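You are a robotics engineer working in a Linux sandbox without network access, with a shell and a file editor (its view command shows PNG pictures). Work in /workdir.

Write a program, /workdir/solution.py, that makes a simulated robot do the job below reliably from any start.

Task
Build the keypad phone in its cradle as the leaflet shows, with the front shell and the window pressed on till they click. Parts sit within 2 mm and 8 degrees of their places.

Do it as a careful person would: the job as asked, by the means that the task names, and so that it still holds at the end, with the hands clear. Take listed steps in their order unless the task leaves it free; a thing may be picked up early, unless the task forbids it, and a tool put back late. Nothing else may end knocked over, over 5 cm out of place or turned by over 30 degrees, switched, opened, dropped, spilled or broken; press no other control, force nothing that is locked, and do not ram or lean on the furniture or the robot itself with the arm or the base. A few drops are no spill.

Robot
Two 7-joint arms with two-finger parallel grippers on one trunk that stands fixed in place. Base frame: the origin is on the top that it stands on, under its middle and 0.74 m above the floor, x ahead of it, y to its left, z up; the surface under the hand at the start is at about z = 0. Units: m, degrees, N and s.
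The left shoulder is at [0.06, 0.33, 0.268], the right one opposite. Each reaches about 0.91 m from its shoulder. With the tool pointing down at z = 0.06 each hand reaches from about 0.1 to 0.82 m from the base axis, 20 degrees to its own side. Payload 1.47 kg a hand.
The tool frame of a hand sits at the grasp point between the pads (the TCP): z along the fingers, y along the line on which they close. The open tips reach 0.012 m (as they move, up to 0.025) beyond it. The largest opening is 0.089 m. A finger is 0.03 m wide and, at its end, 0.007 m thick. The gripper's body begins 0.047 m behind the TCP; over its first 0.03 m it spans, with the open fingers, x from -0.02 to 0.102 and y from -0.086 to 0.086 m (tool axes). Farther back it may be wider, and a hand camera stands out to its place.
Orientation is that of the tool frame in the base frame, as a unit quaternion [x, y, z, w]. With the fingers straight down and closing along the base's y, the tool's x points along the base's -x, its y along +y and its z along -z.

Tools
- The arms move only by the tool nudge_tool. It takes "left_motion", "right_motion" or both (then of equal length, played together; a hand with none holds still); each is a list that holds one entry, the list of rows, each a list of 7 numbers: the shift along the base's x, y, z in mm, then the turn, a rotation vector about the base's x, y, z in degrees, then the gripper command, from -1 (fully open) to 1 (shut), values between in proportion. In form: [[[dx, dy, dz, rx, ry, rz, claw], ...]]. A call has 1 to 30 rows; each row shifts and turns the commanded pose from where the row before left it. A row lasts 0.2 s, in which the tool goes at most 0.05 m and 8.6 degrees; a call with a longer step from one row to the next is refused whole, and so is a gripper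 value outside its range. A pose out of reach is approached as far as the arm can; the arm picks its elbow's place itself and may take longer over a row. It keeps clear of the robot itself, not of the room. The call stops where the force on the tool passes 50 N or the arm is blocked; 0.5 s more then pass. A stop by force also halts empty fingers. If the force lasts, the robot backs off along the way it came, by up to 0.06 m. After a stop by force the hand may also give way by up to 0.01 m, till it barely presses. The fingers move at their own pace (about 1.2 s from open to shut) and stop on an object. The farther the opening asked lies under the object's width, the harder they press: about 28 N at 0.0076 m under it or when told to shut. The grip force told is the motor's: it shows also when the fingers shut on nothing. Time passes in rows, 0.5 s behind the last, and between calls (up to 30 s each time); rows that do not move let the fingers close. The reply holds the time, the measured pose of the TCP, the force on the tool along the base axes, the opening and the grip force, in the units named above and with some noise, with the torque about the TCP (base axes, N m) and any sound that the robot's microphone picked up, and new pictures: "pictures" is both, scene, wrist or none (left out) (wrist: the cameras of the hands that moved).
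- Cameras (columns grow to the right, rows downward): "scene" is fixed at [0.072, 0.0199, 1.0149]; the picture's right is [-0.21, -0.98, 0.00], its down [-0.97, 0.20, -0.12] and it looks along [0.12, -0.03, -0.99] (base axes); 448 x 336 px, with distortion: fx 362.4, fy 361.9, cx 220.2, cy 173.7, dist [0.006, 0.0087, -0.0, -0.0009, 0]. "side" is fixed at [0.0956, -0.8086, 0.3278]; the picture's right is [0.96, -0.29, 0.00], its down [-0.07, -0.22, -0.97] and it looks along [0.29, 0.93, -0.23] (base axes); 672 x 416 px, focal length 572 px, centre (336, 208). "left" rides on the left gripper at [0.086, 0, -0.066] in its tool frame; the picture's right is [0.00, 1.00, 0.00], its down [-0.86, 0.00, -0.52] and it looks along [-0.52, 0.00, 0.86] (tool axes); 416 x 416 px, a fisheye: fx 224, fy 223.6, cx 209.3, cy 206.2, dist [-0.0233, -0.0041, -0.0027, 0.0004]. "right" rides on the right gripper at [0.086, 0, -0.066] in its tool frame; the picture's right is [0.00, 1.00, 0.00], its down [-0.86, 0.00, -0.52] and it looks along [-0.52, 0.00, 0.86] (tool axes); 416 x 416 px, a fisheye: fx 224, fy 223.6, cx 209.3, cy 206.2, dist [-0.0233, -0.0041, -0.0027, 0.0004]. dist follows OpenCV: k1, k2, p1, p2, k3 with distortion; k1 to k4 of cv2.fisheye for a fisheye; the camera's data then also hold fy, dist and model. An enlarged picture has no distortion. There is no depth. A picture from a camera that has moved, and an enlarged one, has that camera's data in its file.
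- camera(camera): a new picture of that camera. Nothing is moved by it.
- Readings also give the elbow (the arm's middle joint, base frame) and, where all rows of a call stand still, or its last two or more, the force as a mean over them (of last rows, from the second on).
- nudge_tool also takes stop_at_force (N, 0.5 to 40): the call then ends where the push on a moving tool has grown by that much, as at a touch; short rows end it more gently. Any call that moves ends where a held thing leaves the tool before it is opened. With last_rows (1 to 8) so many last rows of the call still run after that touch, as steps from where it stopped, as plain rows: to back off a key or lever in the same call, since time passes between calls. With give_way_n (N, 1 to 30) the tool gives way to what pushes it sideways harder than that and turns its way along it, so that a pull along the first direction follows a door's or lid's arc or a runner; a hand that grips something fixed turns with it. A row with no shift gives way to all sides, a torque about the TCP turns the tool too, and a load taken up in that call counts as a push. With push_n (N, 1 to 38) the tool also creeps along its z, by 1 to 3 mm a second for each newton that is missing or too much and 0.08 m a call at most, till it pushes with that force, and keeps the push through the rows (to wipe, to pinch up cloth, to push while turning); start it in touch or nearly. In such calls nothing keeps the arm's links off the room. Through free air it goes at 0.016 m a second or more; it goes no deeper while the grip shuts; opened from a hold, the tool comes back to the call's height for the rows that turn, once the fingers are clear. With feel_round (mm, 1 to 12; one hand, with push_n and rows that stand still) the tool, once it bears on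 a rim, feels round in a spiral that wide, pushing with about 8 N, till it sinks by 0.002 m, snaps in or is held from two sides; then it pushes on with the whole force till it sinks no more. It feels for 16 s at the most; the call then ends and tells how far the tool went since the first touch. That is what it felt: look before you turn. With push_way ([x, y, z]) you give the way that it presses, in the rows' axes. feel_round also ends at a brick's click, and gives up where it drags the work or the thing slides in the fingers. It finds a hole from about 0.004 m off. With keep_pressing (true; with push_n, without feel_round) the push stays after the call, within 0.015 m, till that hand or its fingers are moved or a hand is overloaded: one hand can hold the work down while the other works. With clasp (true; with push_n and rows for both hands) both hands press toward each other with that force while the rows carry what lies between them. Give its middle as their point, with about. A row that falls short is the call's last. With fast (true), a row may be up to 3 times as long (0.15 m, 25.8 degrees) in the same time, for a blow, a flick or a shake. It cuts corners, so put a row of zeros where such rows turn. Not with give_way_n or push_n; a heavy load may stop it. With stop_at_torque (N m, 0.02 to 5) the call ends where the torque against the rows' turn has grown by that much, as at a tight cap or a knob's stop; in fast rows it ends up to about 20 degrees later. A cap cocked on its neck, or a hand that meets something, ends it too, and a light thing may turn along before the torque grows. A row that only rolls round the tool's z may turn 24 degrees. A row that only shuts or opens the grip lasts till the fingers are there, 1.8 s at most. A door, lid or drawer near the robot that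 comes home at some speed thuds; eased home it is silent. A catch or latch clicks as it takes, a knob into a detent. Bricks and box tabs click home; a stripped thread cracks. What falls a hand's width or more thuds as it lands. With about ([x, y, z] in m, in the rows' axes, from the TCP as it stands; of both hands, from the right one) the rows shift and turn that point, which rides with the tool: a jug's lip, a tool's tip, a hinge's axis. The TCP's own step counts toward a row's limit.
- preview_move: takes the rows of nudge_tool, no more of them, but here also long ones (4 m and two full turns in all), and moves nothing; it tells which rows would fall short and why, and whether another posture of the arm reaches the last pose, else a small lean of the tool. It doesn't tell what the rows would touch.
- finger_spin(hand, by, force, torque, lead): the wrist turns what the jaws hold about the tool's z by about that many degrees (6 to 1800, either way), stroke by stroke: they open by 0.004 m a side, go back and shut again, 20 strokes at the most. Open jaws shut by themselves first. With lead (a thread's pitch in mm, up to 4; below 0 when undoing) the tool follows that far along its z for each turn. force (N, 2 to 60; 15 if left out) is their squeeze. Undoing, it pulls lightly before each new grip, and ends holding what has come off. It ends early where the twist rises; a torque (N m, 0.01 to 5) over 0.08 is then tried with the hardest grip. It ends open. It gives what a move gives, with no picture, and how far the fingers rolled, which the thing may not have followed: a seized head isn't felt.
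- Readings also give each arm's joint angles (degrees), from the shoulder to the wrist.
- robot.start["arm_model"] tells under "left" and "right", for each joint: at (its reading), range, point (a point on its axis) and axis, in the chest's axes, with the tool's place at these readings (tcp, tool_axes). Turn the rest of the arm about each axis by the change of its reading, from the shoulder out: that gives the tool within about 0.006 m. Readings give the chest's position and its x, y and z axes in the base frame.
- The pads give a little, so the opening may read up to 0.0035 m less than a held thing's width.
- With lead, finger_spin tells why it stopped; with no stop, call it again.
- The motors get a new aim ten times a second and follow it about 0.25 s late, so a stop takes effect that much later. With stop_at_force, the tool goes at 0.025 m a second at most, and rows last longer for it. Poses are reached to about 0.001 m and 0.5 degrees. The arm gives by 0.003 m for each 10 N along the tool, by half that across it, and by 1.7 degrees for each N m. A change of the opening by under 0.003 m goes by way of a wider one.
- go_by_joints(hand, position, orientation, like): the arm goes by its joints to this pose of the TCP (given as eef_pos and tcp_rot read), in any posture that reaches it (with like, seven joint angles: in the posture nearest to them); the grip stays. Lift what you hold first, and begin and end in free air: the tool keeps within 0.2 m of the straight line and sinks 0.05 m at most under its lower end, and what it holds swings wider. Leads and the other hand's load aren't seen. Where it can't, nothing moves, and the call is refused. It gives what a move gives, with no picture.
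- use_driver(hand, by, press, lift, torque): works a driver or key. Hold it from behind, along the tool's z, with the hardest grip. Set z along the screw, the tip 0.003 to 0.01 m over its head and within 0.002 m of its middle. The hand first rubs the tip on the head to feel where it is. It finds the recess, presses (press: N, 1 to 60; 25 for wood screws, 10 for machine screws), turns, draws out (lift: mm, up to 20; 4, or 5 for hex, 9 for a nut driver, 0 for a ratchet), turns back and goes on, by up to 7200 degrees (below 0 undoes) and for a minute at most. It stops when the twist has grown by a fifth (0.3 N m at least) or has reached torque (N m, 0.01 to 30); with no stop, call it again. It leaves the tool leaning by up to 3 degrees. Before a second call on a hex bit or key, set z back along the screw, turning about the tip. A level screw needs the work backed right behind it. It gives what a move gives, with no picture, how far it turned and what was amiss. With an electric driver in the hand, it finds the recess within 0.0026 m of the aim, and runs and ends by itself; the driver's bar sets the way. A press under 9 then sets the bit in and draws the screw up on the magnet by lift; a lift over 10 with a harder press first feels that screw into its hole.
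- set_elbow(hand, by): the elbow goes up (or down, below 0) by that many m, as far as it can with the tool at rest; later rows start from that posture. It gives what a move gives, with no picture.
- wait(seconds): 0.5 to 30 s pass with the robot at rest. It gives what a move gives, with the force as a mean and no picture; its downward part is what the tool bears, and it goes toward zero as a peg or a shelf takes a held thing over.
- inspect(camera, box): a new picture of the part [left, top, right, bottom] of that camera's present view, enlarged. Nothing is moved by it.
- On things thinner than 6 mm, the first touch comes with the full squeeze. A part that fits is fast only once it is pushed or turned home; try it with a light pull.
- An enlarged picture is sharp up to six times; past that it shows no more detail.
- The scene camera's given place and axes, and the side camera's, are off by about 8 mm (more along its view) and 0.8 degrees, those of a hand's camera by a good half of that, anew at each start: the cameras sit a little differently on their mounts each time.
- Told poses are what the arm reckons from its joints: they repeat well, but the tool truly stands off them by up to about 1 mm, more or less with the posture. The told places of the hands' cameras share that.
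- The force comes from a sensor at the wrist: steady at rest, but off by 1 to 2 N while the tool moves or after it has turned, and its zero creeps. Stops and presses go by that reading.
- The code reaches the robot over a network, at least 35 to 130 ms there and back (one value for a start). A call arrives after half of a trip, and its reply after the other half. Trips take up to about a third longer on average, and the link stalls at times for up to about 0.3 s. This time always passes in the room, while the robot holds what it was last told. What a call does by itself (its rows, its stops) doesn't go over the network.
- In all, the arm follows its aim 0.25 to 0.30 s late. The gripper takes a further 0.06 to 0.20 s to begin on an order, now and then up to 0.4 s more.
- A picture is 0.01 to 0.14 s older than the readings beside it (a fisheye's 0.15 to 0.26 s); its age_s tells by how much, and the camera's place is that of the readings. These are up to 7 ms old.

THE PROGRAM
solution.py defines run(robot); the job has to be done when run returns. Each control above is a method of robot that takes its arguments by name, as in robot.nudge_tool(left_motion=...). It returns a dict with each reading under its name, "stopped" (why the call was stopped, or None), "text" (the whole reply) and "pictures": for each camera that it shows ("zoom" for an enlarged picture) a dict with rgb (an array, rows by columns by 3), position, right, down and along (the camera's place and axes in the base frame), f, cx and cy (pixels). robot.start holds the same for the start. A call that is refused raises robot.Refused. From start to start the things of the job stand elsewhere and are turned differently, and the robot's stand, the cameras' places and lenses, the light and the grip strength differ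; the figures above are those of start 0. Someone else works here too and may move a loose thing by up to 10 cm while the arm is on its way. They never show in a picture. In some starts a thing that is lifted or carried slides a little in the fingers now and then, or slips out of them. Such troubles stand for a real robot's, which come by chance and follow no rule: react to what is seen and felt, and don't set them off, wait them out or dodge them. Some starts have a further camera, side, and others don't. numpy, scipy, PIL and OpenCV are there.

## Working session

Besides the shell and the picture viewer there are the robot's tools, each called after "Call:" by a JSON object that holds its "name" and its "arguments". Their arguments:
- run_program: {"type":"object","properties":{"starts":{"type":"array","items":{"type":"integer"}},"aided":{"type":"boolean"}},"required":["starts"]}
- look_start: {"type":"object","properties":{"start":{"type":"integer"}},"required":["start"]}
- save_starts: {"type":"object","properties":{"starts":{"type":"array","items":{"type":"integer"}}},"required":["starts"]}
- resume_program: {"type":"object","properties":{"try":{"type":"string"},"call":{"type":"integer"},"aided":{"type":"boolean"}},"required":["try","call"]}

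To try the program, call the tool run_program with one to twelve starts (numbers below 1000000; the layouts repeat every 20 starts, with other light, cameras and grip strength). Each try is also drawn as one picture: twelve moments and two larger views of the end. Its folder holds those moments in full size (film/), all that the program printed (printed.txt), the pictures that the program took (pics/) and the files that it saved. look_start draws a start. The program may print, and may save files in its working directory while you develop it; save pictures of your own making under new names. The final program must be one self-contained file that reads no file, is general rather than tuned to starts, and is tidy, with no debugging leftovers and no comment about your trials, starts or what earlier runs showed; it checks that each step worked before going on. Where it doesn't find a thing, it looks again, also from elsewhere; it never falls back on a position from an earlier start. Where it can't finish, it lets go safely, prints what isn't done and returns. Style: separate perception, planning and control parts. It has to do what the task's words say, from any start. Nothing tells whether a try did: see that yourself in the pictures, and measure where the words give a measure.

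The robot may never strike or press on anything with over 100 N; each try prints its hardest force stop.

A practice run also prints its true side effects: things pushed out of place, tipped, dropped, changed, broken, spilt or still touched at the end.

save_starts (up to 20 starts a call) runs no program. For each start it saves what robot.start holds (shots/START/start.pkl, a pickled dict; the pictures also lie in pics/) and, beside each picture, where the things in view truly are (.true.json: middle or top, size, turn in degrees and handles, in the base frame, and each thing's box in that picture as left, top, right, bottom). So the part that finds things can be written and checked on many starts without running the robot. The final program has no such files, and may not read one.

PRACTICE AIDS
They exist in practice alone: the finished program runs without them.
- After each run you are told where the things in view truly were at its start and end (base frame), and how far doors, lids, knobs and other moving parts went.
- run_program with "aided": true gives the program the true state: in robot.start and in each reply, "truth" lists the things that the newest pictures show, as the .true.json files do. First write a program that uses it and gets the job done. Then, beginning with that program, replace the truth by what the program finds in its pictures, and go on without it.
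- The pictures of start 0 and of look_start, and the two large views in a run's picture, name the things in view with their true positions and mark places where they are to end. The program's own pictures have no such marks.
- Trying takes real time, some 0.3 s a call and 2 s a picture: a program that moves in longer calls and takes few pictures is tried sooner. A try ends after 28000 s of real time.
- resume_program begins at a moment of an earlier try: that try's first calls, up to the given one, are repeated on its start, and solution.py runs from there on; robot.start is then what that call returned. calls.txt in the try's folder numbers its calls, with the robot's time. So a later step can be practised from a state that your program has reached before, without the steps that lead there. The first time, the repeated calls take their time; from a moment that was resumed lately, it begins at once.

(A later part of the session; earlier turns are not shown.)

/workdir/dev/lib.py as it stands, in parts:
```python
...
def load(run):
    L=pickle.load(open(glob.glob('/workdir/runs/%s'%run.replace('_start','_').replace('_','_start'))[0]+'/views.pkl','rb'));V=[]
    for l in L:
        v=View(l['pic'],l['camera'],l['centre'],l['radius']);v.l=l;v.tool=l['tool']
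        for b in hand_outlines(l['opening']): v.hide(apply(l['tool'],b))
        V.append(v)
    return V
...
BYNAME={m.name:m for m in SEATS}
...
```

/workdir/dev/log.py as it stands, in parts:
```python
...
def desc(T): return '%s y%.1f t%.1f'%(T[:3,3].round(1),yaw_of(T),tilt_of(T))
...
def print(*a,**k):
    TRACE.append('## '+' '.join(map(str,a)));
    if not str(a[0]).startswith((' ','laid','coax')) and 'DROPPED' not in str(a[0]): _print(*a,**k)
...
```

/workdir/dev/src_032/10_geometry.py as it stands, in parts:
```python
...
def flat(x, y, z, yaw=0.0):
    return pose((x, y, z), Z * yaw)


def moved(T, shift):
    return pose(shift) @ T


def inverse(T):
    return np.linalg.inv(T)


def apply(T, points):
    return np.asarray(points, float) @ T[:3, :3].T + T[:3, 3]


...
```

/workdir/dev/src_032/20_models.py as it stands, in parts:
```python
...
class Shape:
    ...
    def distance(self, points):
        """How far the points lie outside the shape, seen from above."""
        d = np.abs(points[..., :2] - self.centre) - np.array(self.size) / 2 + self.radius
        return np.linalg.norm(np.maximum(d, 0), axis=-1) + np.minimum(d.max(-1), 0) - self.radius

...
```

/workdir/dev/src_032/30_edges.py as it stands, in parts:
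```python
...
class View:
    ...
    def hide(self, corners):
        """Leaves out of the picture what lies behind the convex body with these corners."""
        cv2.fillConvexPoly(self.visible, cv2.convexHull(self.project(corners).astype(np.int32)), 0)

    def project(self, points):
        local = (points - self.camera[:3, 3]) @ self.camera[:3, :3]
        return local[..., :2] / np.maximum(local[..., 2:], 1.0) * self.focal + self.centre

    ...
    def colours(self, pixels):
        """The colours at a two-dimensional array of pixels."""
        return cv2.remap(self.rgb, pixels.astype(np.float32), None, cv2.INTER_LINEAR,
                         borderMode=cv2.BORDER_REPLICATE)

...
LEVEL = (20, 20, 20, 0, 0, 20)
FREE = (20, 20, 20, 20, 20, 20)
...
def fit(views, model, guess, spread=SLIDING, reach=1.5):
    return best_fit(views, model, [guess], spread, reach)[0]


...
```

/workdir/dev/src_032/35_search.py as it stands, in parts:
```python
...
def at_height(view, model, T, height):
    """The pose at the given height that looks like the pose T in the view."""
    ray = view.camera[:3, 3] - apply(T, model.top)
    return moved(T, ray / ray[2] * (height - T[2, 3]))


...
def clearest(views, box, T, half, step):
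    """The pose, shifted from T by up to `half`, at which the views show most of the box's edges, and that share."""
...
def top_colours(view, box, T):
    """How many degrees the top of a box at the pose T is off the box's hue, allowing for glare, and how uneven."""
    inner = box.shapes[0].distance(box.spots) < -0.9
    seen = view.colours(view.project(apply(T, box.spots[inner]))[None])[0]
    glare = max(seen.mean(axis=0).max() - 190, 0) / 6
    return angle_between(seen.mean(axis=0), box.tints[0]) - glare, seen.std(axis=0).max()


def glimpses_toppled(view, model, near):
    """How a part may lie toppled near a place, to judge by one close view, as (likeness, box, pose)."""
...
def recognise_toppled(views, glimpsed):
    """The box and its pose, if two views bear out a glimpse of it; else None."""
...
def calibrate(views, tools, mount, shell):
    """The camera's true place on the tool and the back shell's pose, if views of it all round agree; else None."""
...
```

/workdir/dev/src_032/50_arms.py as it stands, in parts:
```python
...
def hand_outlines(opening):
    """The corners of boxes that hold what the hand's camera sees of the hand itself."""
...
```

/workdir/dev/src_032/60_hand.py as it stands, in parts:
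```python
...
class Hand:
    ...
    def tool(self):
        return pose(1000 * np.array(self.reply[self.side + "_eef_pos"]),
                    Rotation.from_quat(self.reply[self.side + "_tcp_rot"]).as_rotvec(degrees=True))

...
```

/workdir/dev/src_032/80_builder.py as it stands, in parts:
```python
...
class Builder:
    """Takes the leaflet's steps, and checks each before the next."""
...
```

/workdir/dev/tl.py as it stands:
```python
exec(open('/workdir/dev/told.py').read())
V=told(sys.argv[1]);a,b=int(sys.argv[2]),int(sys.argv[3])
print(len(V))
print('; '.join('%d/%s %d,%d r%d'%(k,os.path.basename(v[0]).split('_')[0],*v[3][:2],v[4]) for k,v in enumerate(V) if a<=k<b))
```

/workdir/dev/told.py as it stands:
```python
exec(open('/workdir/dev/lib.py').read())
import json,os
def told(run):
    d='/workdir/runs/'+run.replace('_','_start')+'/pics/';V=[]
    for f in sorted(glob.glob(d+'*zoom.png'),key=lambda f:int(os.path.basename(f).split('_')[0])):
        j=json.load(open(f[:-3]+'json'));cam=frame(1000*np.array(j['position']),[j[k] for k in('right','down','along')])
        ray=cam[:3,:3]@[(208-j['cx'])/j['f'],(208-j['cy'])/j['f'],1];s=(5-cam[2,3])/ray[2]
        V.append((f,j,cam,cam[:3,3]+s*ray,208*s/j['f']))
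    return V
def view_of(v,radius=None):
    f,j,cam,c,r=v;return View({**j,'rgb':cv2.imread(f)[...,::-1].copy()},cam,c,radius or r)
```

View /workdir/v/a.png

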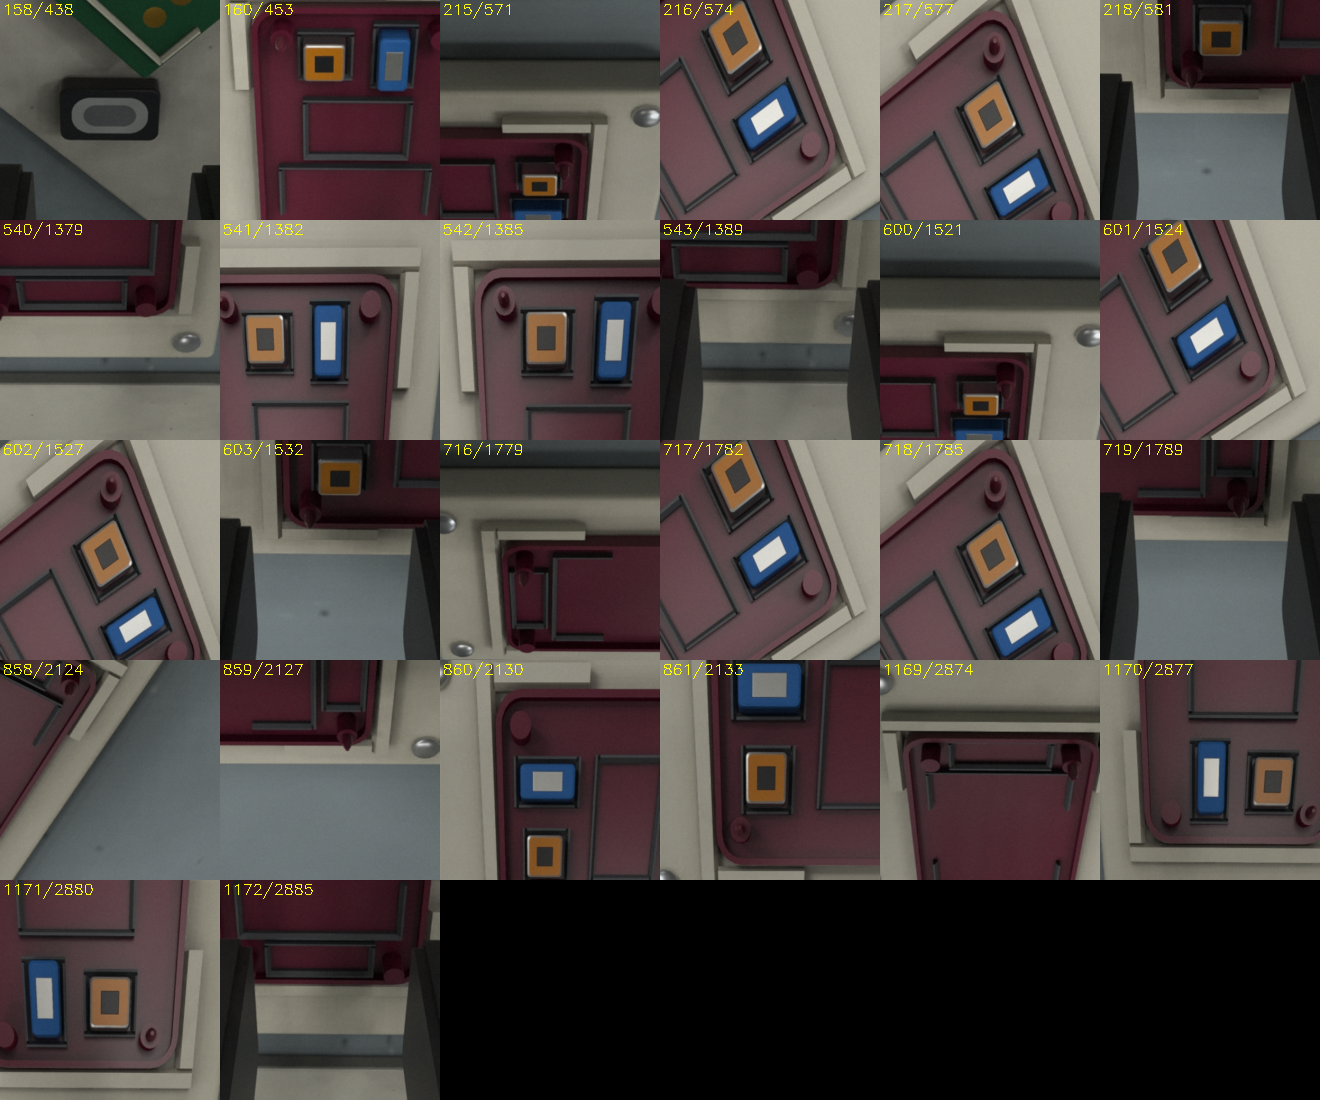

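```bash
cd /workdir && cat dev/t10.py; grep -n "def stands_out" -A14 src/55*; grep -n "def resting_height" -A14 src/55*; grep -n "BACK_SHELL = " -B14 -A14 src/25*; grep -n "^LOUDSPEAKER\|^MOTOR\|^CAMERA\|^EARPIECE\|^ANTENNA" -A2 src/25*; nproc; ls dev
```

```text
exec(open('/workdir/dev/told.py').read())
V=told(sys.argv[1]);a,b=map(int,sys.argv[2:4])
mount=frame(np.array([86,0,-66.]),[[0,1,0],[-0.857,0,-0.515],[-0.515,0,0.857]])
for k,v in enumerate(V):
    n=int(os.path.basename(v[0]).split('_')[0])
    if a<=n<=b:
        T=v[2]@inverse(mount);print(k,n,T[:3,3].round(1),'tilt %.0f'%(180-tilt_of(T)),v[3][:2].round(),round(v[4]))
172:def stands_out(model, T, others):
173-    """Whether a thing at the pose T has its top above the others, and so is no piece of one of them."""
174-    top = apply(T, model.spots)
175-    return np.median(top[:, 2] - Relief(T[:3, 3], others, 0).under(top)) > 2.3
176-
177-
178-def has_room_for_hand(tool, opening, things, room):
179-    """Whether the gripper's body and the wrist, low over the table, keep clear of all that lies about."""
180-    spheres = hand_spheres(opening)[[2, 5, 8, 9, 10, 11]]
181-    centres = apply(tool, spheres[:, :3])
182-    gaps = [prism_distance(apply(inverse(T), centres), solid.centre, solid.size, 0, -20, solid.profile[0][1])
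183-            for model, T in things.items() for solid in model.solids]
184-    return np.all(np.min([room.distance(centres), *gaps], axis=0) > spheres[:, 3])
185-
186-
164:def resting_height(model, T, others):
165-    """The height of what a level part, seen at about the pose T, lies on."""
166-    relief = Relief(T[:3, 3], others, 0)
167-    heights = relief.under(grid(T[:3, 3], min(model.size[:2]) / 2, 1).reshape(-1, 2))
168-    nearest = heights[np.argmin(np.abs(heights - T[2, 3]))]
169-    return nearest if T[2, 3] - nearest < 5 else T[2, 3]
170-
171-
172-def stands_out(model, T, others):
173-    """Whether a thing at the pose T has its top above the others, and so is no piece of one of them."""
174-    top = apply(T, model.spots)
175-    return np.median(top[:, 2] - Relief(T[:3, 3], others, 0).under(top)) > 2.3
176-
177-
178-def has_room_for_hand(tool, opening, things, room):
16-def ribs(pockets, wider, profile, cue):
17-    """The ribs round pockets; those of the long pockets leave the middle of each side open."""
18-    return [Shape(centre, np.add(size, wider), 0, profile, cue=cue,
19-                  keep=(lambda x, y, middle=centre[0]: abs(x - middle) > 14) if size[0] > 30 else None)
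20-            for centre, size in pockets]
21-
22-
23-def walls(centre, inside, thickness, height):
24-    """Four straight walls round a rectangle."""
25-    outside = np.add(inside, 2 * thickness)
26-    return [Shape(centre + side * axis * (outside - thickness) / 2, np.where(axis, thickness, outside), 0, at(height))
27-            for axis in np.eye(2) for side in (-1, 1)]
28-
29-
30:BACK_SHELL = Model("back shell", (112, 47, RIM), [
31-    Shape((0, 0), (150, 66), 2, at(0), CREAM),
32-    Shape((0, 0), (112.3, 47.15), 6.2, at(RIM), MAROON, RED),
33-    Shape((0, 0), (109.6, 44.45), 4.9, at(RIM), cue=-RED),
34-    *ribs(SHELL_POCKETS, 3.3, at(RIBS), GREY_ON_MAROON),
35-    *[Shape(place, (4.7, 4.7), 2.35, at(POSTS), cue=LIGHT) for place in POST_PLACES]],
36-    solids=[Shape((0, 0), CRADLE_SIZE[:2], 1, at(0)), Shape((0, 0), (112, 47), 6, at(FLOOR)),
37-            *walls((0, 0), (109.6, 44.4), 5.5, RIM),
38-            *[wall for centre, size in SHELL_POCKETS for wall in walls(centre, size, 1.65, RIBS)],
39-            *[Shape(place, (4.7, 4.7), 2.35, at(POSTS + 1)) for place in POST_PLACES],
40-            *[Shape(place, (2.6, 2.6), 1.3, at(PINS)) for place in POST_PLACES if place[1] > 0]])
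41-
42-SHELL_OUTLINE = Model("back shell", BACK_SHELL.size, BACK_SHELL.shapes[:2])
43-
44-MOTOR = Model("vibration motor", (13, 6.4, 5), [
44:MOTOR = Model("vibration motor", (13, 6.4, 5), [
45-    Shape((0, 0), (13, 6.4), 1.2, at(5, 0), (35, 65, 105), -X),
46-    Shape((0, 0), (6.95, 3.55), 0, at(5), (140, 140, 132), X)], symmetry=180)
--
48:CAMERA = Model("camera module", (9, 9, 5), [
49-    Shape((0, 0), (9, 9), 1.2, at(5), (120, 118, 112)),
50-    Shape((0, 0), (8, 8), 0.6, at(5), (160, 96, 32), YELLOW),
--
53:LOUDSPEAKER = Model("loudspeaker", (14, 22, 5), [
54-    Shape((0, 0), (14.05, 22.05), 2.2, at(4.7, 0), CHARCOAL, DARK),
55-    Shape((0, 0), (9.65, 16.8), 4.3, at(5), (145, 141, 133), LIGHT),
--
58:ANTENNA = Model("antenna block", (7, 22, 5), [
59-    Shape((0, 0), (6.9, 21.9), 1.2, at(5), (165, 160, 147), LIGHT),
60-    *[Shape((0, 4 * k), (5, 1.6), 0, at(5), GOLD, YELLOW) for k in range(-2, 3)]], symmetry=180)
--
77:EARPIECE = Model("earpiece", (6, 14, 4), [
78-    Shape((0, 0), (6, 14.05), 1.55, at(4, 0), (160, 118, 38), YELLOW),
79-    Shape((0, 0), (2.7, 9.15), 0, at(4), CHARCOAL, -X)], symmetry=180)
2
base.py
bias.py
boxes.pkl
build.py
cal20.pkl
cases.pkl
chk.py
ear_up.pkl
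ed.py
evalcases.py
extra.json
fits.py
head.py
inhand.pkl
kin0.py
layouts.py
lib.py
log.py
m_box0.py
m_box1.py
m_cal.py
m_fit.py
m_inh.py
m_parts.py
m_reach.py
m_ref.py
m_ref2.py
m_ref3.py
m_shell.py
m_view.py
m_way.py
mergetruth.py
mkcases.py
mont.py
off.py
ortho.py
p.sh
pics.py
planall.py
plot.py
remeasure.py
rev.py
slides.py
solution_030.py
solution_032.py
src_028
src_029
src_030
src_032
src_ctx7
src_ctx8
stats.py
summ.py
t1.py
t10.py
t11.py
t12.py
t13.py
t2.py
t3.py
t4.py
t5.py
t6.py
t7.py
t8.py
t9.py
tl.py
told.py
views.py
```

```bash
cd /workdir && cat > dev/t14.py <<'E'
exec(open('/workdir/dev/told.py').read())
def calibrated(run,lay,cradle):
    st=pickle.load(open('/workdir/shots/%d/start.pkl'%lay,'rb'))
    class R: start=st
    M=Builder(R).bench.hands[0].mount;V=told(run);out=[]
    fn='/workdir/dev/mounts_%s.pkl'%run
    if os.path.exists(fn): return V,M,pickle.load(open(fn,'rb'))
    num=[int(os.path.basename(v[0]).split('_')[0]) for v in V]
    ks=[k for k in range(3,18) if 60<V[k][4]<97 and np.linalg.norm(V[k][3][:2]-cradle[:2,3])<60]
    groups=[[ks[0]]]
    for k in ks[1:]:
        if num[k]-num[groups[-1][-1]]>7: groups.append([])
        groups[-1].append(k)
    for g in groups:
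        tools=[V[k][2]@inverse(M) for k in g];views=[]
        for k,t in zip(g,tools):
            v=view_of((*V[k][:3],cradle[:3,3],68))
            for b in hand_outlines(88.9): v.hide(apply(t,b))
            views.append(v)
        mount,phone=calibrate(views,tools,M,cradle);print(g,desc(phone))
        out.append(moved(mount,Z*(phone[2,3]-12)))
    pickle.dump(out,open(fn,'wb'))
    return V,M,out
def vw(V,M,mount,k,model):
    f,j,cam,c,r=V[k];tool=cam@inverse(M);cam=tool@mount
    ray=cam[:3,:3]@[(208-j['cx'])/j['f'],(208-j['cy'])/j['f'],1];c=cam[:3,3]+ray*(8-cam[2,3])/ray[2]
    v=view_of((f,j,cam,c,model.radius+12))
    for b in hand_outlines(60): v.hide(apply(tool,b))
    return v
def case(a):
    run,lay,cy,model,i,j,mi,z=a;model=BYNAME[model]
    V,M,ms=calibrated(run,lay,flat(293,cy,12,-90))
    views=[vw(V,M,ms[mi],k,model) for k in(i,j)]
    g=glimpses_toppled(views[0],model,np.r_[views[0].target[:2],z])
    if not g: return '%s no glimpse'%(a,)
    _, box, T = max((clearest(views, box, at_height(views[0], box, rough, height), 1, 0.5) for _, box, rough in g for height in range(30)), key=score_of)
    s='%s g%.2f %s'%(a,g[0][0],box.size)
    for spread in (LEVEL, FREE):
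        T = fit(views, box, T, spread, 0.5)
        inner = box.shapes[0].distance(box.spots) < -0.9
        col=[v.colours(v.project(apply(T, box.spots[inner]))[None])[0].mean(0).round() for v in views]
        s+='\n    %s clear %.2f hue %s col %s p90 %s'%(desc(T),clearest(views, box, T, 0, 1)[0],np.round([top_colours(v,box,T) for v in views],1).tolist(),np.array(col).tolist(),[int(np.percentile(v.rgb.max(2),90)) for v in views])
    return s+'\n    => %s tint %s'%(bool(recognise_toppled(views,g)),box.tints[0])
if __name__=='__main__':
    import multiprocessing as mp
    calibrated('032_157',17,flat(293,320,12,-90));calibrated('032_155',15,flat(293,-80,12,-90))
    A=[('032_157',17,320,'vibration motor',i,i+2,0,5) for i in(64,175,303,323,343)]
    A+=[('032_155',15,-80,'loudspeaker',i,j,mi,z) for i,j,z in((213,215,20),(538,540,20),(598,600,20),(714,716,20),(1167,1169,20),(1567,1568,5),(1572,1574,5)) for mi in(0,1)]
    with mp.Pool() as p:
        for s in p.imap(case,A): print(s,flush=True)
E
OMP_NUM_THREADS=1 timeout 200 python3 dev/t14.py; for r in "210 216" "535 541" "595 601" "711 717" "1164 1170"; do python3 dev/tl.py 032_155 $r; done
```

```text
[11] [293.01 319.06  12.92] y-90.1 t0.0
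[13, 14, 15] [291.73 319.31  12.37] y-90.0 t0.2
[16, 17] [292.34 319.01   9.1 ] y-90.5 t0.0
[3, 4, 5, 6, 7, 8] [293.8  -79.4   15.08] y-89.9 t0.0
[9, 10, 11, 12, 13, 14] [293.83 -80.32   7.86] y-90.0 t0.1
('032_157', 17, 320, 'vibration motor', 64, 66, 0, 5) g0.90 [ 6.4 13.   5. ]
    [226.94 326.83   0.54] y91.9 t0.0 clear 0.64 hue [[1.9, 1.3], [9.1, 23.3]] col [[46.0, 82.0, 126.0], [53.0, 74.0, 97.0]] p90 [125, 107]
    [227.22 326.83   0.54] y92.1 t5.5 clear 0.63 hue [[1.9, 1.3], [8.9, 23.1]] col [[46.0, 82.0, 126.0], [53.0, 74.0, 98.0]] p90 [125, 107]
    => False tint [ 35.  65. 105.]
('032_157', 17, 320, 'vibration motor', 175, 177, 0, 5) g0.91 [ 6.4 13.   5. ]
    [226.86 326.89   1.  ] y91.9 t0.0 clear 0.63 hue [[1.9, 1.3], [9.5, 24.7]] col [[45.0, 80.0, 122.0], [57.0, 79.0, 103.0]] p90 [122, 114]
    [227.14 326.87   0.97] y92.1 t5.7 clear 0.63 hue [[1.9, 1.3], [9.1, 24.5]] col [[45.0, 80.0, 122.0], [56.0, 78.0, 104.0]] p90 [122, 114]
    => False tint [ 35.  65. 105.]
('032_157', 17, 320, 'vibration motor', 303, 305, 0, 5) g0.91 [ 6.4 13.   5. ]
    [226.86 326.85   1.07] y92.2 t0.0 clear 0.64 hue [[2.1, 1.5], [9.5, 24.3]] col [[49.0, 86.0, 131.0], [56.0, 77.0, 101.0]] p90 [130, 111]
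    [227.17 326.58   0.93] y92.3 t7.8 clear 0.66 hue [[2.1, 1.3], [8.4, 23.1]] col [[49.0, 86.0, 131.0], [53.0, 75.0, 101.0]] p90 [130, 111]
    => False tint [ 35.  65. 105.]
('032_157', 17, 320, 'vibration motor', 323, 325, 0, 5) g0.92 [ 6.4 13.   5. ]
    [226.5  327.5   -1.23] y92.3 t0.0 clear 0.79 hue [[2.2, 1.3], [2.4, 7.7]] col [[50.0, 87.0, 132.0], [39.0, 69.0, 104.0]] p90 [131, 112]
    [226.58 327.48  -1.34] y92.6 t2.0 clear 0.80 hue [[2.2, 1.3], [2.3, 6.8]] col [[50.0, 87.0, 132.0], [39.0, 69.0, 104.0]] p90 [131, 112]
    => True tint [ 35.  65. 105.]
('032_157', 17, 320, 'vibration motor', 343, 345, 0, 5) g0.85 [ 6.4 13.   5. ]
    [227.72 326.86   0.39] y92.0 t0.0 clear 0.61 hue [[1.1, 1.8], [13.6, 28.2]] col [[42.0, 78.0, 122.0], [74.0, 91.0, 110.0]] p90 [116, 122]
    [227.71 326.81   0.31] y91.9 t1.0 clear 0.61 hue [[1.1, 1.8], [13.2, 28.2]] col [[42.0, 78.0, 121.0], [73.0, 91.0, 111.0]] p90 [116, 122]
    => False tint [ 35.  65. 105.]
('032_155', 15, -80, 'loudspeaker', 213, 215, 0, 20) no glimpse
('032_155', 15, -80, 'loudspeaker', 213, 215, 1, 20) g0.64 [ 5. 22. 14.]
    [ 324.27 -121.15    1.63] y0.2 t0.0 clear 0.65 hue [[1.9, 3.6], [3.4, 9.9]] col [[135.0, 133.0, 119.0], [70.0, 68.0, 58.0]] p90 [115, 138]
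    [ 324.36 -121.13    1.63] y0.2 t0.6 clear 0.65 hue [[1.9, 3.6], [3.4, 9.6]] col [[135.0, 133.0, 119.0], [70.0, 68.0, 58.0]] p90 [115, 138]
    => False tint [48. 46. 45.]
('032_155', 15, -80, 'loudspeaker', 538, 540, 0, 20) g0.76 [ 5. 22. 14.]
    [286.92 -18.97  14.88] y90.2 t0.0 clear 0.76 hue [[2.2, 21.6], [3.8, 5.1]] col [[99.0, 97.0, 86.0], [74.0, 81.0, 82.0]] p90 [112, 141]
    [286.89 -18.8   14.87] y90.3 t0.8 clear 0.76 hue [[2.2, 20.8], [3.8, 5.2]] col [[100.0, 97.0, 87.0], [75.0, 81.0, 82.0]] p90 [112, 141]
    => True tint [48. 46. 45.]
('032_155', 15, -80, 'loudspeaker', 538, 540, 1, 20) g0.78 [ 5. 22. 14.]
    [288.22 -19.47  13.14] y90.2 t0.0 clear 0.78 hue [[2.2, 24.9], [3.8, 5.1]] col [[94.0, 92.0, 82.0], [74.0, 80.0, 81.0]] p90 [112, 141]
    [288.2  -19.59  13.16] y90.2 t0.5 clear 0.78 hue [[2.2, 24.8], [3.8, 5.1]] col [[94.0, 92.0, 82.0], [74.0, 80.0, 81.0]] p90 [112, 141]
    => True tint [48. 46. 45.]
('032_155', 15, -80, 'loudspeaker', 598, 600, 0, 20) g0.65 [ 5. 22. 14.]
    [ 319.65 -111.53    4.84] y0.0 t0.0 clear 0.50 hue [[2.2, 28.8], [7.3, 39.7]] col [[104.0, 98.0, 89.0], [53.0, 40.0, 38.0]] p90 [113, 144]
    [ 319.9  -111.36    4.93] y0.0 t1.4 clear 0.51 hue [[2.2, 28.9], [7.3, 39.5]] col [[104.0, 99.0, 89.0], [54.0, 40.0, 38.0]] p90 [113, 144]
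    => False tint [48. 46. 45.]
('032_155', 15, -80, 'loudspeaker', 598, 600, 1, 20) g0.62 [ 5. 22. 14.]
    [ 324.38 -119.65    1.7 ] y0.3 t0.0 clear 0.58 hue [[2.0, 4.0], [3.2, 13.1]] col [[137.0, 134.0, 121.0], [78.0, 76.0, 65.0]] p90 [113, 144]
    [ 325.11 -119.56    1.76] y0.4 t3.6 clear 0.64 hue [[2.0, 4.1], [3.2, 12.1]] col [[137.0, 134.0, 121.0], [78.0, 75.0, 65.0]] p90 [113, 144]
    => False tint [48. 46. 45.]
('032_155', 15, -80, 'loudspeaker', 714, 716, 0, 20) g0.68 [ 5. 22. 14.]
    [324.05 -42.8   12.43] y0.7 t0.0 clear 0.60 hue [[1.9, 22.9], [17.5, 18.3]] col [[115.0, 113.0, 101.0], [46.0, 21.0, 27.0]] p90 [139, 131]
    [323.62 -43.45  12.28] y2.2 t3.9 clear 0.60 hue [[2.0, 23.3], [17.6, 17.2]] col [[116.0, 113.0, 102.0], [46.0, 21.0, 27.0]] p90 [139, 131]
    => False tint [48. 46. 45.]
('032_155', 15, -80, 'loudspeaker', 714, 716, 1, 20) g0.67 [ 5. 22. 14.]
    [318.61 -43.31   4.79] y0.6 t0.0 clear 0.41 hue [[4.4, 22.7], [17.3, 19.0]] col [[66.0, 54.0, 53.0], [38.0, 17.0, 22.0]] p90 [139, 131]
    [320.41 -43.13   5.17] y0.0 t5.7 clear 0.54 hue [[3.9, 30.2], [17.5, 18.2]] col [[66.0, 55.0, 53.0], [38.0, 17.0, 22.0]] p90 [139, 131]
    => False tint [48. 46. 45.]
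('032_155', 15, -80, 'loudspeaker', 1167, 1169, 0, 20) g0.76 [ 5. 22. 14.]
    [277.25 -22.24   1.33] y90.1 t0.0 clear 0.41 hue [[2.5, 32.0], [3.5, 3.9]] col [[98.0, 96.0, 84.0], [56.0, 55.0, 46.0]] p90 [130, 131]
    [277.57 -23.2   -1.27] y89.7 t6.7 clear 0.61 hue [[2.1, 27.5], [3.5, 3.4]] col [[116.0, 114.0, 102.0], [56.0, 55.0, 46.0]] p90 [130, 131]
    => False tint [48. 46. 45.]
('032_155', 15, -80, 'loudspeaker', 1167, 1169, 1, 20) g0.76 [ 5. 22. 14.]
    [272.45 -34.36   1.8 ] y-0.1 t0.0 clear 0.61 hue [[6.0, 11.8], [8.3, 11.0]] col [[67.0, 50.0, 52.0], [53.0, 36.0, 39.0]] p90 [130, 131]
    [272.11 -34.67   1.92] y0.2 t2.3 clear 0.60 hue [[6.0, 12.5], [8.3, 11.3]] col [[66.0, 50.0, 52.0], [52.0, 36.0, 39.0]] p90 [130, 131]
    => False tint [48. 46. 45.]
('032_155', 15, -80, 'loudspeaker', 1567, 1568, 0, 5) g0.76 [14. 22.  5.]
    [342.5   64.29   5.43] y89.3 t0.0 clear 0.84 hue [[1.1, 3.3], [0.8, 1.2]] col [[42.0, 40.0, 38.0], [57.0, 54.0, 52.0]] p90 [118, 137]
    [342.5   64.45   5.61] y89.3 t3.3 clear 0.86 hue [[1.1, 3.3], [0.8, 1.2]] col [[42.0, 40.0, 38.0], [57.0, 54.0, 52.0]] p90 [118, 137]
    => True tint [48. 46. 45.]
('032_155', 15, -80, 'loudspeaker', 1567, 1568, 1, 5) g0.61 [14. 22.  5.]
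    [342.59  72.3   12.91] y89.2 t0.0 clear 0.91 hue [[1.0, 3.4], [0.8, 1.2]] col [[42.0, 40.0, 37.0], [57.0, 54.0, 52.0]] p90 [118, 137]
    [342.56  72.44  13.08] y89.1 t2.9 clear 0.90 hue [[1.1, 3.4], [0.8, 1.2]] col [[42.0, 40.0, 37.0], [57.0, 54.0, 52.0]] p90 [118, 137]
    => True tint [48. 46. 45.]
('032_155', 15, -80, 'loudspeaker', 1572, 1574, 0, 5) g0.79 [ 5. 22. 14.]
    [194.01  21.33  -0.21] y89.0 t0.0 clear 0.88 hue [[0.9, 10.8], [0.6, 3.7]] col [[43.0, 41.0, 39.0], [31.0, 31.0, 29.0]] p90 [98, 93]
    [194.06  21.23  -0.21] y89.1 t0.5 clear 0.89 hue [[0.9, 10.8], [0.6, 3.7]] col [[43.0, 41.0, 39.0], [31.0, 31.0, 29.0]] p90 [98, 93]
    => True tint [48. 46. 45.]
('032_155', 15, -80, 'loudspeaker', 1572, 1574, 1, 5) g0.66 [ 5. 22. 14.]
    [194.47  29.77   3.93] y89.0 t0.0 clear 0.78 hue [[0.8, 10.8], [0.7, 3.7]] col [[43.0, 42.0, 39.0], [31.0, 31.0, 29.0]] p90 [98, 93]
    [194.47  29.72   3.93] y88.9 t0.2 clear 0.78 hue [[0.8, 10.8], [0.7, 3.7]] col [[43.0, 42.0, 39.0], [31.0, 31.0, 29.0]] p90 [98, 93]
    => True tint [48. 46. 45.]
1669
210/555 301,-122 r24; 211/558 292,-126 r26; 212/561 313,-121 r33; 213/565 335,-108 r28; 214/568 331,-129 r27; 215/571 310,-129 r27
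1669
535/1364 299,-12 r28; 536/1367 272,-23 r30; 537/1370 271,-10 r36; 538/1373 270,-11 r30; 539/1376 264,-23 r29; 540/1379 282,-1 r28
1669
595/1506 299,-124 r25; 596/1509 291,-118 r26; 597/1512 313,-117 r33; 598/1515 329,-104 r26; 599/1518 331,-128 r27; 600/1521 310,-128 r27
1669
711/1763 401,186 r33; 712/1767 407,179 r25; 713/1770 316,-39 r33; 714/1773 324,-58 r26; 715/1776 308,-61 r29; 716/1779 299,-39 r29
1669
1164/2859 324,-61 r26; 1165/2862 308,-61 r29; 1166/2865 279,-38 r33; 1167/2868 265,-23 r26; 1168/2871 294,-33 r26; 1169/2874 293,-52 r29
```

```bash
cd /workdir && python3 dev/tl.py 032_157 0 21; grep -n "^RIM\|^FLOOR\|RIM.*=" src/25*; python3 - <<'E'
exec(open('/workdir/dev/told.py').read())
V=told('032_157')
for k in list(range(0,21))+[64,65,66,175,177,303,305,323,325,343,345]: print(k,V[k][2][:3,3].round())
E
cat dev/ed.py; cat dev/build.py; cat dev/t6.py | head -40
```

```text
423
0/008 287,-83 r266; 1/011 287,113 r89; 2/015 322,319 r278; 3/020 303,332 r98; 4/025 332,-228 r268; 5/028 287,-203 r98; 6/033 331,222 r267; 7/037 303,332 r98; 8/042 289,-89 r273; 9/045 274,-199 r98; 10/051 291,533 r266; 11/055 291,333 r89; 12/060 495,453 r360; 13/065 292,308 r67; 14/068 303,319 r68; 15/072 294,332 r67; 16/085 282,320 r68; 17/088 293,332 r67; 18/092 303,321 r67; 19/095 293,308 r67; 20/107 298,-7 r247
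9:FLOOR, RIBS, RIM, POSTS, PINS = 1.45, 3.45, 3.95, 7.35, 11.6      # heights in the back shell
33:    Shape((0, 0), (109.6, 44.45), 4.9, at(RIM), cue=-RED),
0 [290. -42. 408.]
1 [289.  40. 258.]
2 [264. 285. 408.]
3 [315. 356. 257.]
4 [ 310. -263.  408.]
5 [ 300. -180.  258.]
6 [310. 185. 408.]
7 [316. 354. 258.]
8 [ 289. -148.  408.]
9 [ 274. -174.  258.]
10 [289. 492. 406.]
11 [292. 407. 257.]
12 [493. 407. 497.]
13 [293. 244. 135.]
14 [379. 320. 135.]
15 [293. 397. 135.]
16 [207. 322. 136.]
17 [293. 399. 135.]
18 [379. 322. 136.]
19 [293. 245. 136.]
20 [297. -15. 411.]
64 [257. 325. 141.]
65 [154. 372. 141.]
66 [154. 372. 141.]
175 [255. 326. 141.]
177 [154. 372. 141.]
303 [258. 332. 141.]
305 [154. 373. 141.]
323 [256. 333. 141.]
325 [153. 372. 141.]
343 [238. 297. 141.]
345 [196. 405. 140.]
def sub(f,a,b):
    import glob
    f=glob.glob('/workdir/src/%s*'%f)[0]
    s=open(f).read();assert s.count(a)==1,(f,a,s.count(a));open(f,'w').write(s.replace(a,b))
def between(f,a,b,new):
    import glob
    f=glob.glob('/workdir/src/%s*'%f)[0]
    s=open(f).read();i=s.index(a);j=s.index(b,i) if b else len(s);open(f,'w').write(s[:i]+new+s[j:])
import glob,sys
parts=[open(f).read().strip('\n') for f in sorted(glob.glob('/workdir/src/*.py'))]
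parts+=[open(f'/workdir/dev/{n}.py').read() for n in sys.argv[1:]]
open('/workdir/solution.py','w').write('\n\n\n'.join(parts).rstrip('\n')+'\n')
_travel=Hand.travel;DROPPED=set();RNG=[]
def travel_(hand,goal):
    m=hand.load
    if m and m.name not in DROPPED:
        DROPPED.add(m.name);rng=RNG[0];hand.rise()
        stops=hand.room.route(hand.arm,hand.joints,goal,hand.opening,hand.trail)
        if stops:
            f=rng.uniform(0.1,1);j0=hand.joints;j=j0+(stops[0][1]-j0)*f;T=hand.arm.placed(j)[2]
            if hand.swing(T,j):
                way=unit((goal[:3,3]-T[:3,3])*(1,1,0));tilt=rng.normal(0,12 if m.is_small else 3,2).clip(-20,20)
                T2=stepped(T,np.r_[0,0,6,tilt,0])
                if hand.posture(T2) is not None and hand.posture(moved(T2,40*way)) is not None: hand.move(T2)
                else: way*=0
                hand.load=None;hand.asked_opening=hand.opening+4
                hand.play([np.r_[10*way,0,0,0]]*4);hand.aim=hand.tool
                hand.act('wait',seconds=0.5)
                raise Slip(f'{m.name} DROPPED')
    return _travel(hand,goal)
Hand.travel=travel_
_install=Builder.install
def install_(b,m):
    if not RNG: RNG.append(np.random.default_rng(int(abs(b.bench.hands[0].mount[0,3])*1e4)))
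    try: _install(b,m)
    except Mishap as e:
        print('FAILED',e,tru(m));b.let_go()
        if m in (MAIN_BOARD,FRONT_SHELL): raise
Builder.install=install_
```

```bash
cd /workdir && rm dev/mounts_032_157.pkl && python3 - <<'E'
s=open('dev/t14.py').read()
s=s.replace("    for g in groups:","    if run=='032_157': groups=[[13,14,15],[16,17,18,19]]\n    for g in groups:")
s=s.replace("i,i+2,0,5) for i in(64,175,303,323,343)]","i,i+2,mi,5) for i in(64,175,323,343) for mi in(0,1)]")
s=s.replace("((213,215,20),(538,540,20),(598,600,20),(714,716,20),(1167,1169,20),(1567,1568,5),(1572,1574,5)) for mi in(0,1)]","((214,215,16),(539,540,16),(599,600,16),(715,716,16),(1168,1169,16),(213,215,16),(714,716,16)) for mi in(0,1)]")
open('dev/t14.py','w').write(s)
E
OMP_NUM_THREADS=1 timeout 200 python3 dev/t14.py | grep -v "^    \[.* t[1-9]"
```

```text
[13, 14, 15] [291.73 319.31  12.37] y-90.0 t0.2
[16, 17, 18, 19] [292.3  319.     9.24] y-90.4 t0.2
('032_157', 17, 320, 'vibration motor', 64, 66, 0, 5) g0.90 [ 6.4 13.   5. ]
    [226.79 325.27   0.06] y91.9 t0.0 clear 0.63 hue [[1.9, 1.3], [8.7, 22.8]] col [[46.0, 82.0, 126.0], [52.0, 73.0, 98.0]] p90 [125, 107]
    => False tint [ 35.  65. 105.]
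('032_157', 17, 320, 'vibration motor', 64, 66, 1, 5) g0.94 [ 6.4 13.   5. ]
    [227.38 326.84   0.91] y92.2 t0.0 clear 0.92 hue [[1.9, 1.3], [1.6, 3.6]] col [[46.0, 82.0, 126.0], [36.0, 66.0, 101.0]] p90 [125, 107]
    => True tint [ 35.  65. 105.]
('032_157', 17, 320, 'vibration motor', 175, 177, 0, 5) g0.91 [ 6.4 13.   5. ]
    [226.72 325.32   0.51] y92.0 t0.0 clear 0.63 hue [[1.9, 1.3], [9.1, 24.2]] col [[45.0, 80.0, 122.0], [56.0, 78.0, 103.0]] p90 [122, 114]
    => False tint [ 35.  65. 105.]
('032_157', 17, 320, 'vibration motor', 175, 177, 1, 5) g0.94 [ 6.4 13.   5. ]
    [227.33 326.87   1.3 ] y92.2 t0.0 clear 0.93 hue [[1.9, 1.3], [1.8, 4.1]] col [[45.0, 80.0, 122.0], [39.0, 70.0, 107.0]] p90 [122, 114]
    [227.3  326.93   1.31] y92.1 t0.8 clear 0.93 hue [[1.9, 1.3], [1.8, 4.1]] col [[45.0, 80.0, 122.0], [39.0, 70.0, 107.0]] p90 [122, 114]
    => True tint [ 35.  65. 105.]
('032_157', 17, 320, 'vibration motor', 323, 325, 0, 5) g0.91 [ 6.4 13.   5. ]
    [226.78 325.53   0.38] y92.2 t0.0 clear 0.62 hue [[2.2, 1.5], [8.7, 23.7]] col [[50.0, 87.0, 133.0], [54.0, 76.0, 101.0]] p90 [131, 112]
    => False tint [ 35.  65. 105.]
('032_157', 17, 320, 'vibration motor', 323, 325, 1, 5) g0.90 [ 6.4 13.   5. ]
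    [227.36 327.     1.14] y92.3 t0.0 clear 0.92 hue [[2.2, 1.4], [1.7, 3.4]] col [[50.0, 87.0, 132.0], [38.0, 68.0, 105.0]] p90 [131, 112]
    [227.36 327.03   1.13] y92.3 t0.5 clear 0.92 hue [[2.2, 1.4], [1.7, 3.4]] col [[50.0, 87.0, 132.0], [38.0, 68.0, 105.0]] p90 [131, 112]
    => True tint [ 35.  65. 105.]
('032_157', 17, 320, 'vibration motor', 343, 345, 0, 5) g0.85 [ 6.4 13.   5. ]
    [226.06 326.08   0.56] y92.1 t0.0 clear 0.60 hue [[1.1, 1.8], [12.6, 27.8]] col [[42.0, 78.0, 121.0], [71.0, 90.0, 111.0]] p90 [116, 122]
    [226.07 326.03   0.55] y92.1 t0.8 clear 0.60 hue [[1.1, 1.8], [12.5, 27.8]] col [[42.0, 78.0, 121.0], [71.0, 89.0, 111.0]] p90 [116, 122]
    => False tint [ 35.  65. 105.]
('032_157', 17, 320, 'vibration motor', 343, 345, 1, 5) g0.87 [ 6.4 13.   5. ]
    [227.68 326.37   0.36] y92.2 t0.0 clear 0.92 hue [[1.1, 1.7], [2.6, 1.9]] col [[42.0, 78.0, 121.0], [45.0, 77.0, 116.0]] p90 [116, 122]
    => True tint [ 35.  65. 105.]
('032_155', 15, -80, 'loudspeaker', 214, 215, 0, 16) g0.65 [ 5. 22. 14.]
    [ 325.36 -143.39    2.97] y-0.2 t0.0 clear 0.48 hue [[1.8, 12.9], [1.6, 20.1]] col [[138.0, 135.0, 122.0], [113.0, 111.0, 102.0]] p90 [131, 138]
    => False tint [48. 46. 45.]
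('032_155', 15, -80, 'loudspeaker', 214, 215, 1, 16) g0.67 [ 5. 22. 14.]
    [ 315.71 -131.53   15.01] y0.1 t0.0 clear 0.55 hue [[1.9, 8.1], [6.7, 46.9]] col [[136.0, 134.0, 120.0], [81.0, 66.0, 57.0]] p90 [131, 138]
    [ 315.82 -131.53   15.04] y0.0 t0.6 clear 0.55 hue [[1.9, 8.2], [6.7, 47.0]] col [[136.0, 134.0, 120.0], [81.0, 66.0, 57.0]] p90 [131, 138]
    => False tint [48. 46. 45.]
('032_155', 15, -80, 'loudspeaker', 539, 540, 0, 16) g0.76 [ 5. 22. 14.]
    [279.82 -19.87  15.31] y90.4 t0.0 clear 0.63 hue [[2.2, 26.2], [3.9, 3.6]] col [[96.0, 94.0, 84.0], [73.0, 79.0, 80.0]] p90 [119, 141]
    [279.88 -19.78  15.37] y90.5 t0.6 clear 0.66 hue [[2.2, 26.5], [3.8, 3.7]] col [[96.0, 94.0, 84.0], [73.0, 79.0, 80.0]] p90 [119, 141]
    => False tint [48. 46. 45.]
('032_155', 15, -80, 'loudspeaker', 539, 540, 1, 16) g0.74 [ 5. 22. 14.]
    [285.79 -20.43  13.88] y90.1 t0.0 clear 0.77 hue [[2.2, 24.1], [3.8, 5.0]] col [[99.0, 97.0, 86.0], [73.0, 79.0, 80.0]] p90 [119, 141]
    [285.79 -20.38  13.88] y90.2 t0.3 clear 0.77 hue [[2.2, 24.1], [3.8, 5.0]] col [[99.0, 97.0, 86.0], [73.0, 79.0, 80.0]] p90 [119, 141]
    => True tint [48. 46. 45.]
('032_155', 15, -80, 'loudspeaker', 599, 600, 0, 16) g0.66 [ 5. 22. 14.]
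    [ 321.34 -126.76    2.15] y0.0 t0.0 clear 0.65 hue [[2.1, 31.3], [3.6, 3.9]] col [[119.0, 113.0, 103.0], [74.0, 72.0, 61.0]] p90 [139, 144]
    => False tint [48. 46. 45.]
('032_155', 15, -80, 'loudspeaker', 599, 600, 1, 16) g0.67 [14. 22.  5.]
    [ 310.99 -124.01   16.93] y-0.1 t0.0 clear 0.60 hue [[7.5, 44.9], [12.8, 33.3]] col [[65.0, 47.0, 47.0], [54.0, 34.0, 31.0]] p90 [139, 144]
    => False tint [48. 46. 45.]
('032_155', 15, -80, 'loudspeaker', 715, 716, 0, 16) g0.65 [ 5. 14. 22.]
    [324.76 -55.45  28.  ] y0.4 t0.0 clear 0.52 hue [[3.0, 14.7], [25.0, 14.6]] col [[97.0, 83.0, 82.0], [34.0, 11.0, 16.0]] p90 [150, 131]
    => False tint [48. 46. 45.]
('032_155', 15, -80, 'loudspeaker', 715, 716, 1, 16) g0.70 [ 5. 22. 14.]
    [314.6  -48.21  -0.89] y176.0 t0.0 clear 0.59 hue [[4.7, 8.8], [15.2, 12.4]] col [[92.0, 72.0, 76.0], [47.0, 25.0, 28.0]] p90 [150, 131]
    => False tint [48. 46. 45.]
('032_155', 15, -80, 'loudspeaker', 1168, 1169, 0, 16) g0.85 [ 5. 22. 14.]
    [291.55 -24.04  13.95] y90.0 t0.0 clear 0.72 hue [[6.2, 10.0], [1.3, 16.0]] col [[67.0, 50.0, 53.0], [29.0, 28.0, 28.0]] p90 [124, 131]
    => False tint [48. 46. 45.]
('032_155', 15, -80, 'loudspeaker', 1168, 1169, 1, 16) g0.78 [ 5. 22. 14.]
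    [295.28 -35.67   0.86] y90.4 t0.0 clear 0.78 hue [[1.7, 10.8], [2.0, 8.5]] col [[25.0, 25.0, 25.0], [32.0, 32.0, 33.0]] p90 [124, 131]
    => True tint [48. 46. 45.]
('032_155', 15, -80, 'loudspeaker', 213, 215, 0, 16) g0.65 [ 5. 22. 14.]
    [ 324.56 -123.65    4.92] y0.1 t0.0 clear 0.62 hue [[1.9, 4.0], [3.5, 5.5]] col [[136.0, 133.0, 120.0], [69.0, 67.0, 57.0]] p90 [115, 138]
    => True tint [48. 46. 45.]
('032_155', 15, -80, 'loudspeaker', 213, 215, 1, 16) g0.64 [ 5. 22. 14.]
    [ 324.27 -122.74    1.63] y0.3 t0.0 clear 0.65 hue [[1.9, 3.7], [3.5, 5.4]] col [[136.0, 133.0, 120.0], [68.0, 66.0, 56.0]] p90 [115, 138]
    [ 324.36 -122.74    1.61] y0.2 t0.5 clear 0.65 hue [[1.9, 3.7], [3.5, 5.3]] col [[136.0, 133.0, 120.0], [68.0, 66.0, 56.0]] p90 [115, 138]
    => False tint [48. 46. 45.]
('032_155', 15, -80, 'loudspeaker', 714, 716, 0, 16) g0.70 [ 5. 22. 14.]
    [324.85 -40.38  14.04] y0.9 t0.0 clear 0.65 hue [[1.9, 22.3], [16.6, 15.1]] col [[117.0, 114.0, 103.0], [30.0, 14.0, 18.0]] p90 [139, 131]
    => False tint [48. 46. 45.]
('032_155', 15, -80, 'loudspeaker', 714, 716, 1, 16) g0.69 [ 5. 22. 14.]
    [317.99 -42.71   3.91] y0.5 t0.0 clear 0.34 hue [[5.2, 23.5], [17.9, 18.6]] col [[64.0, 50.0, 51.0], [43.0, 19.0, 25.0]] p90 [139, 131]
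    => False tint [48. 46. 45.]
```

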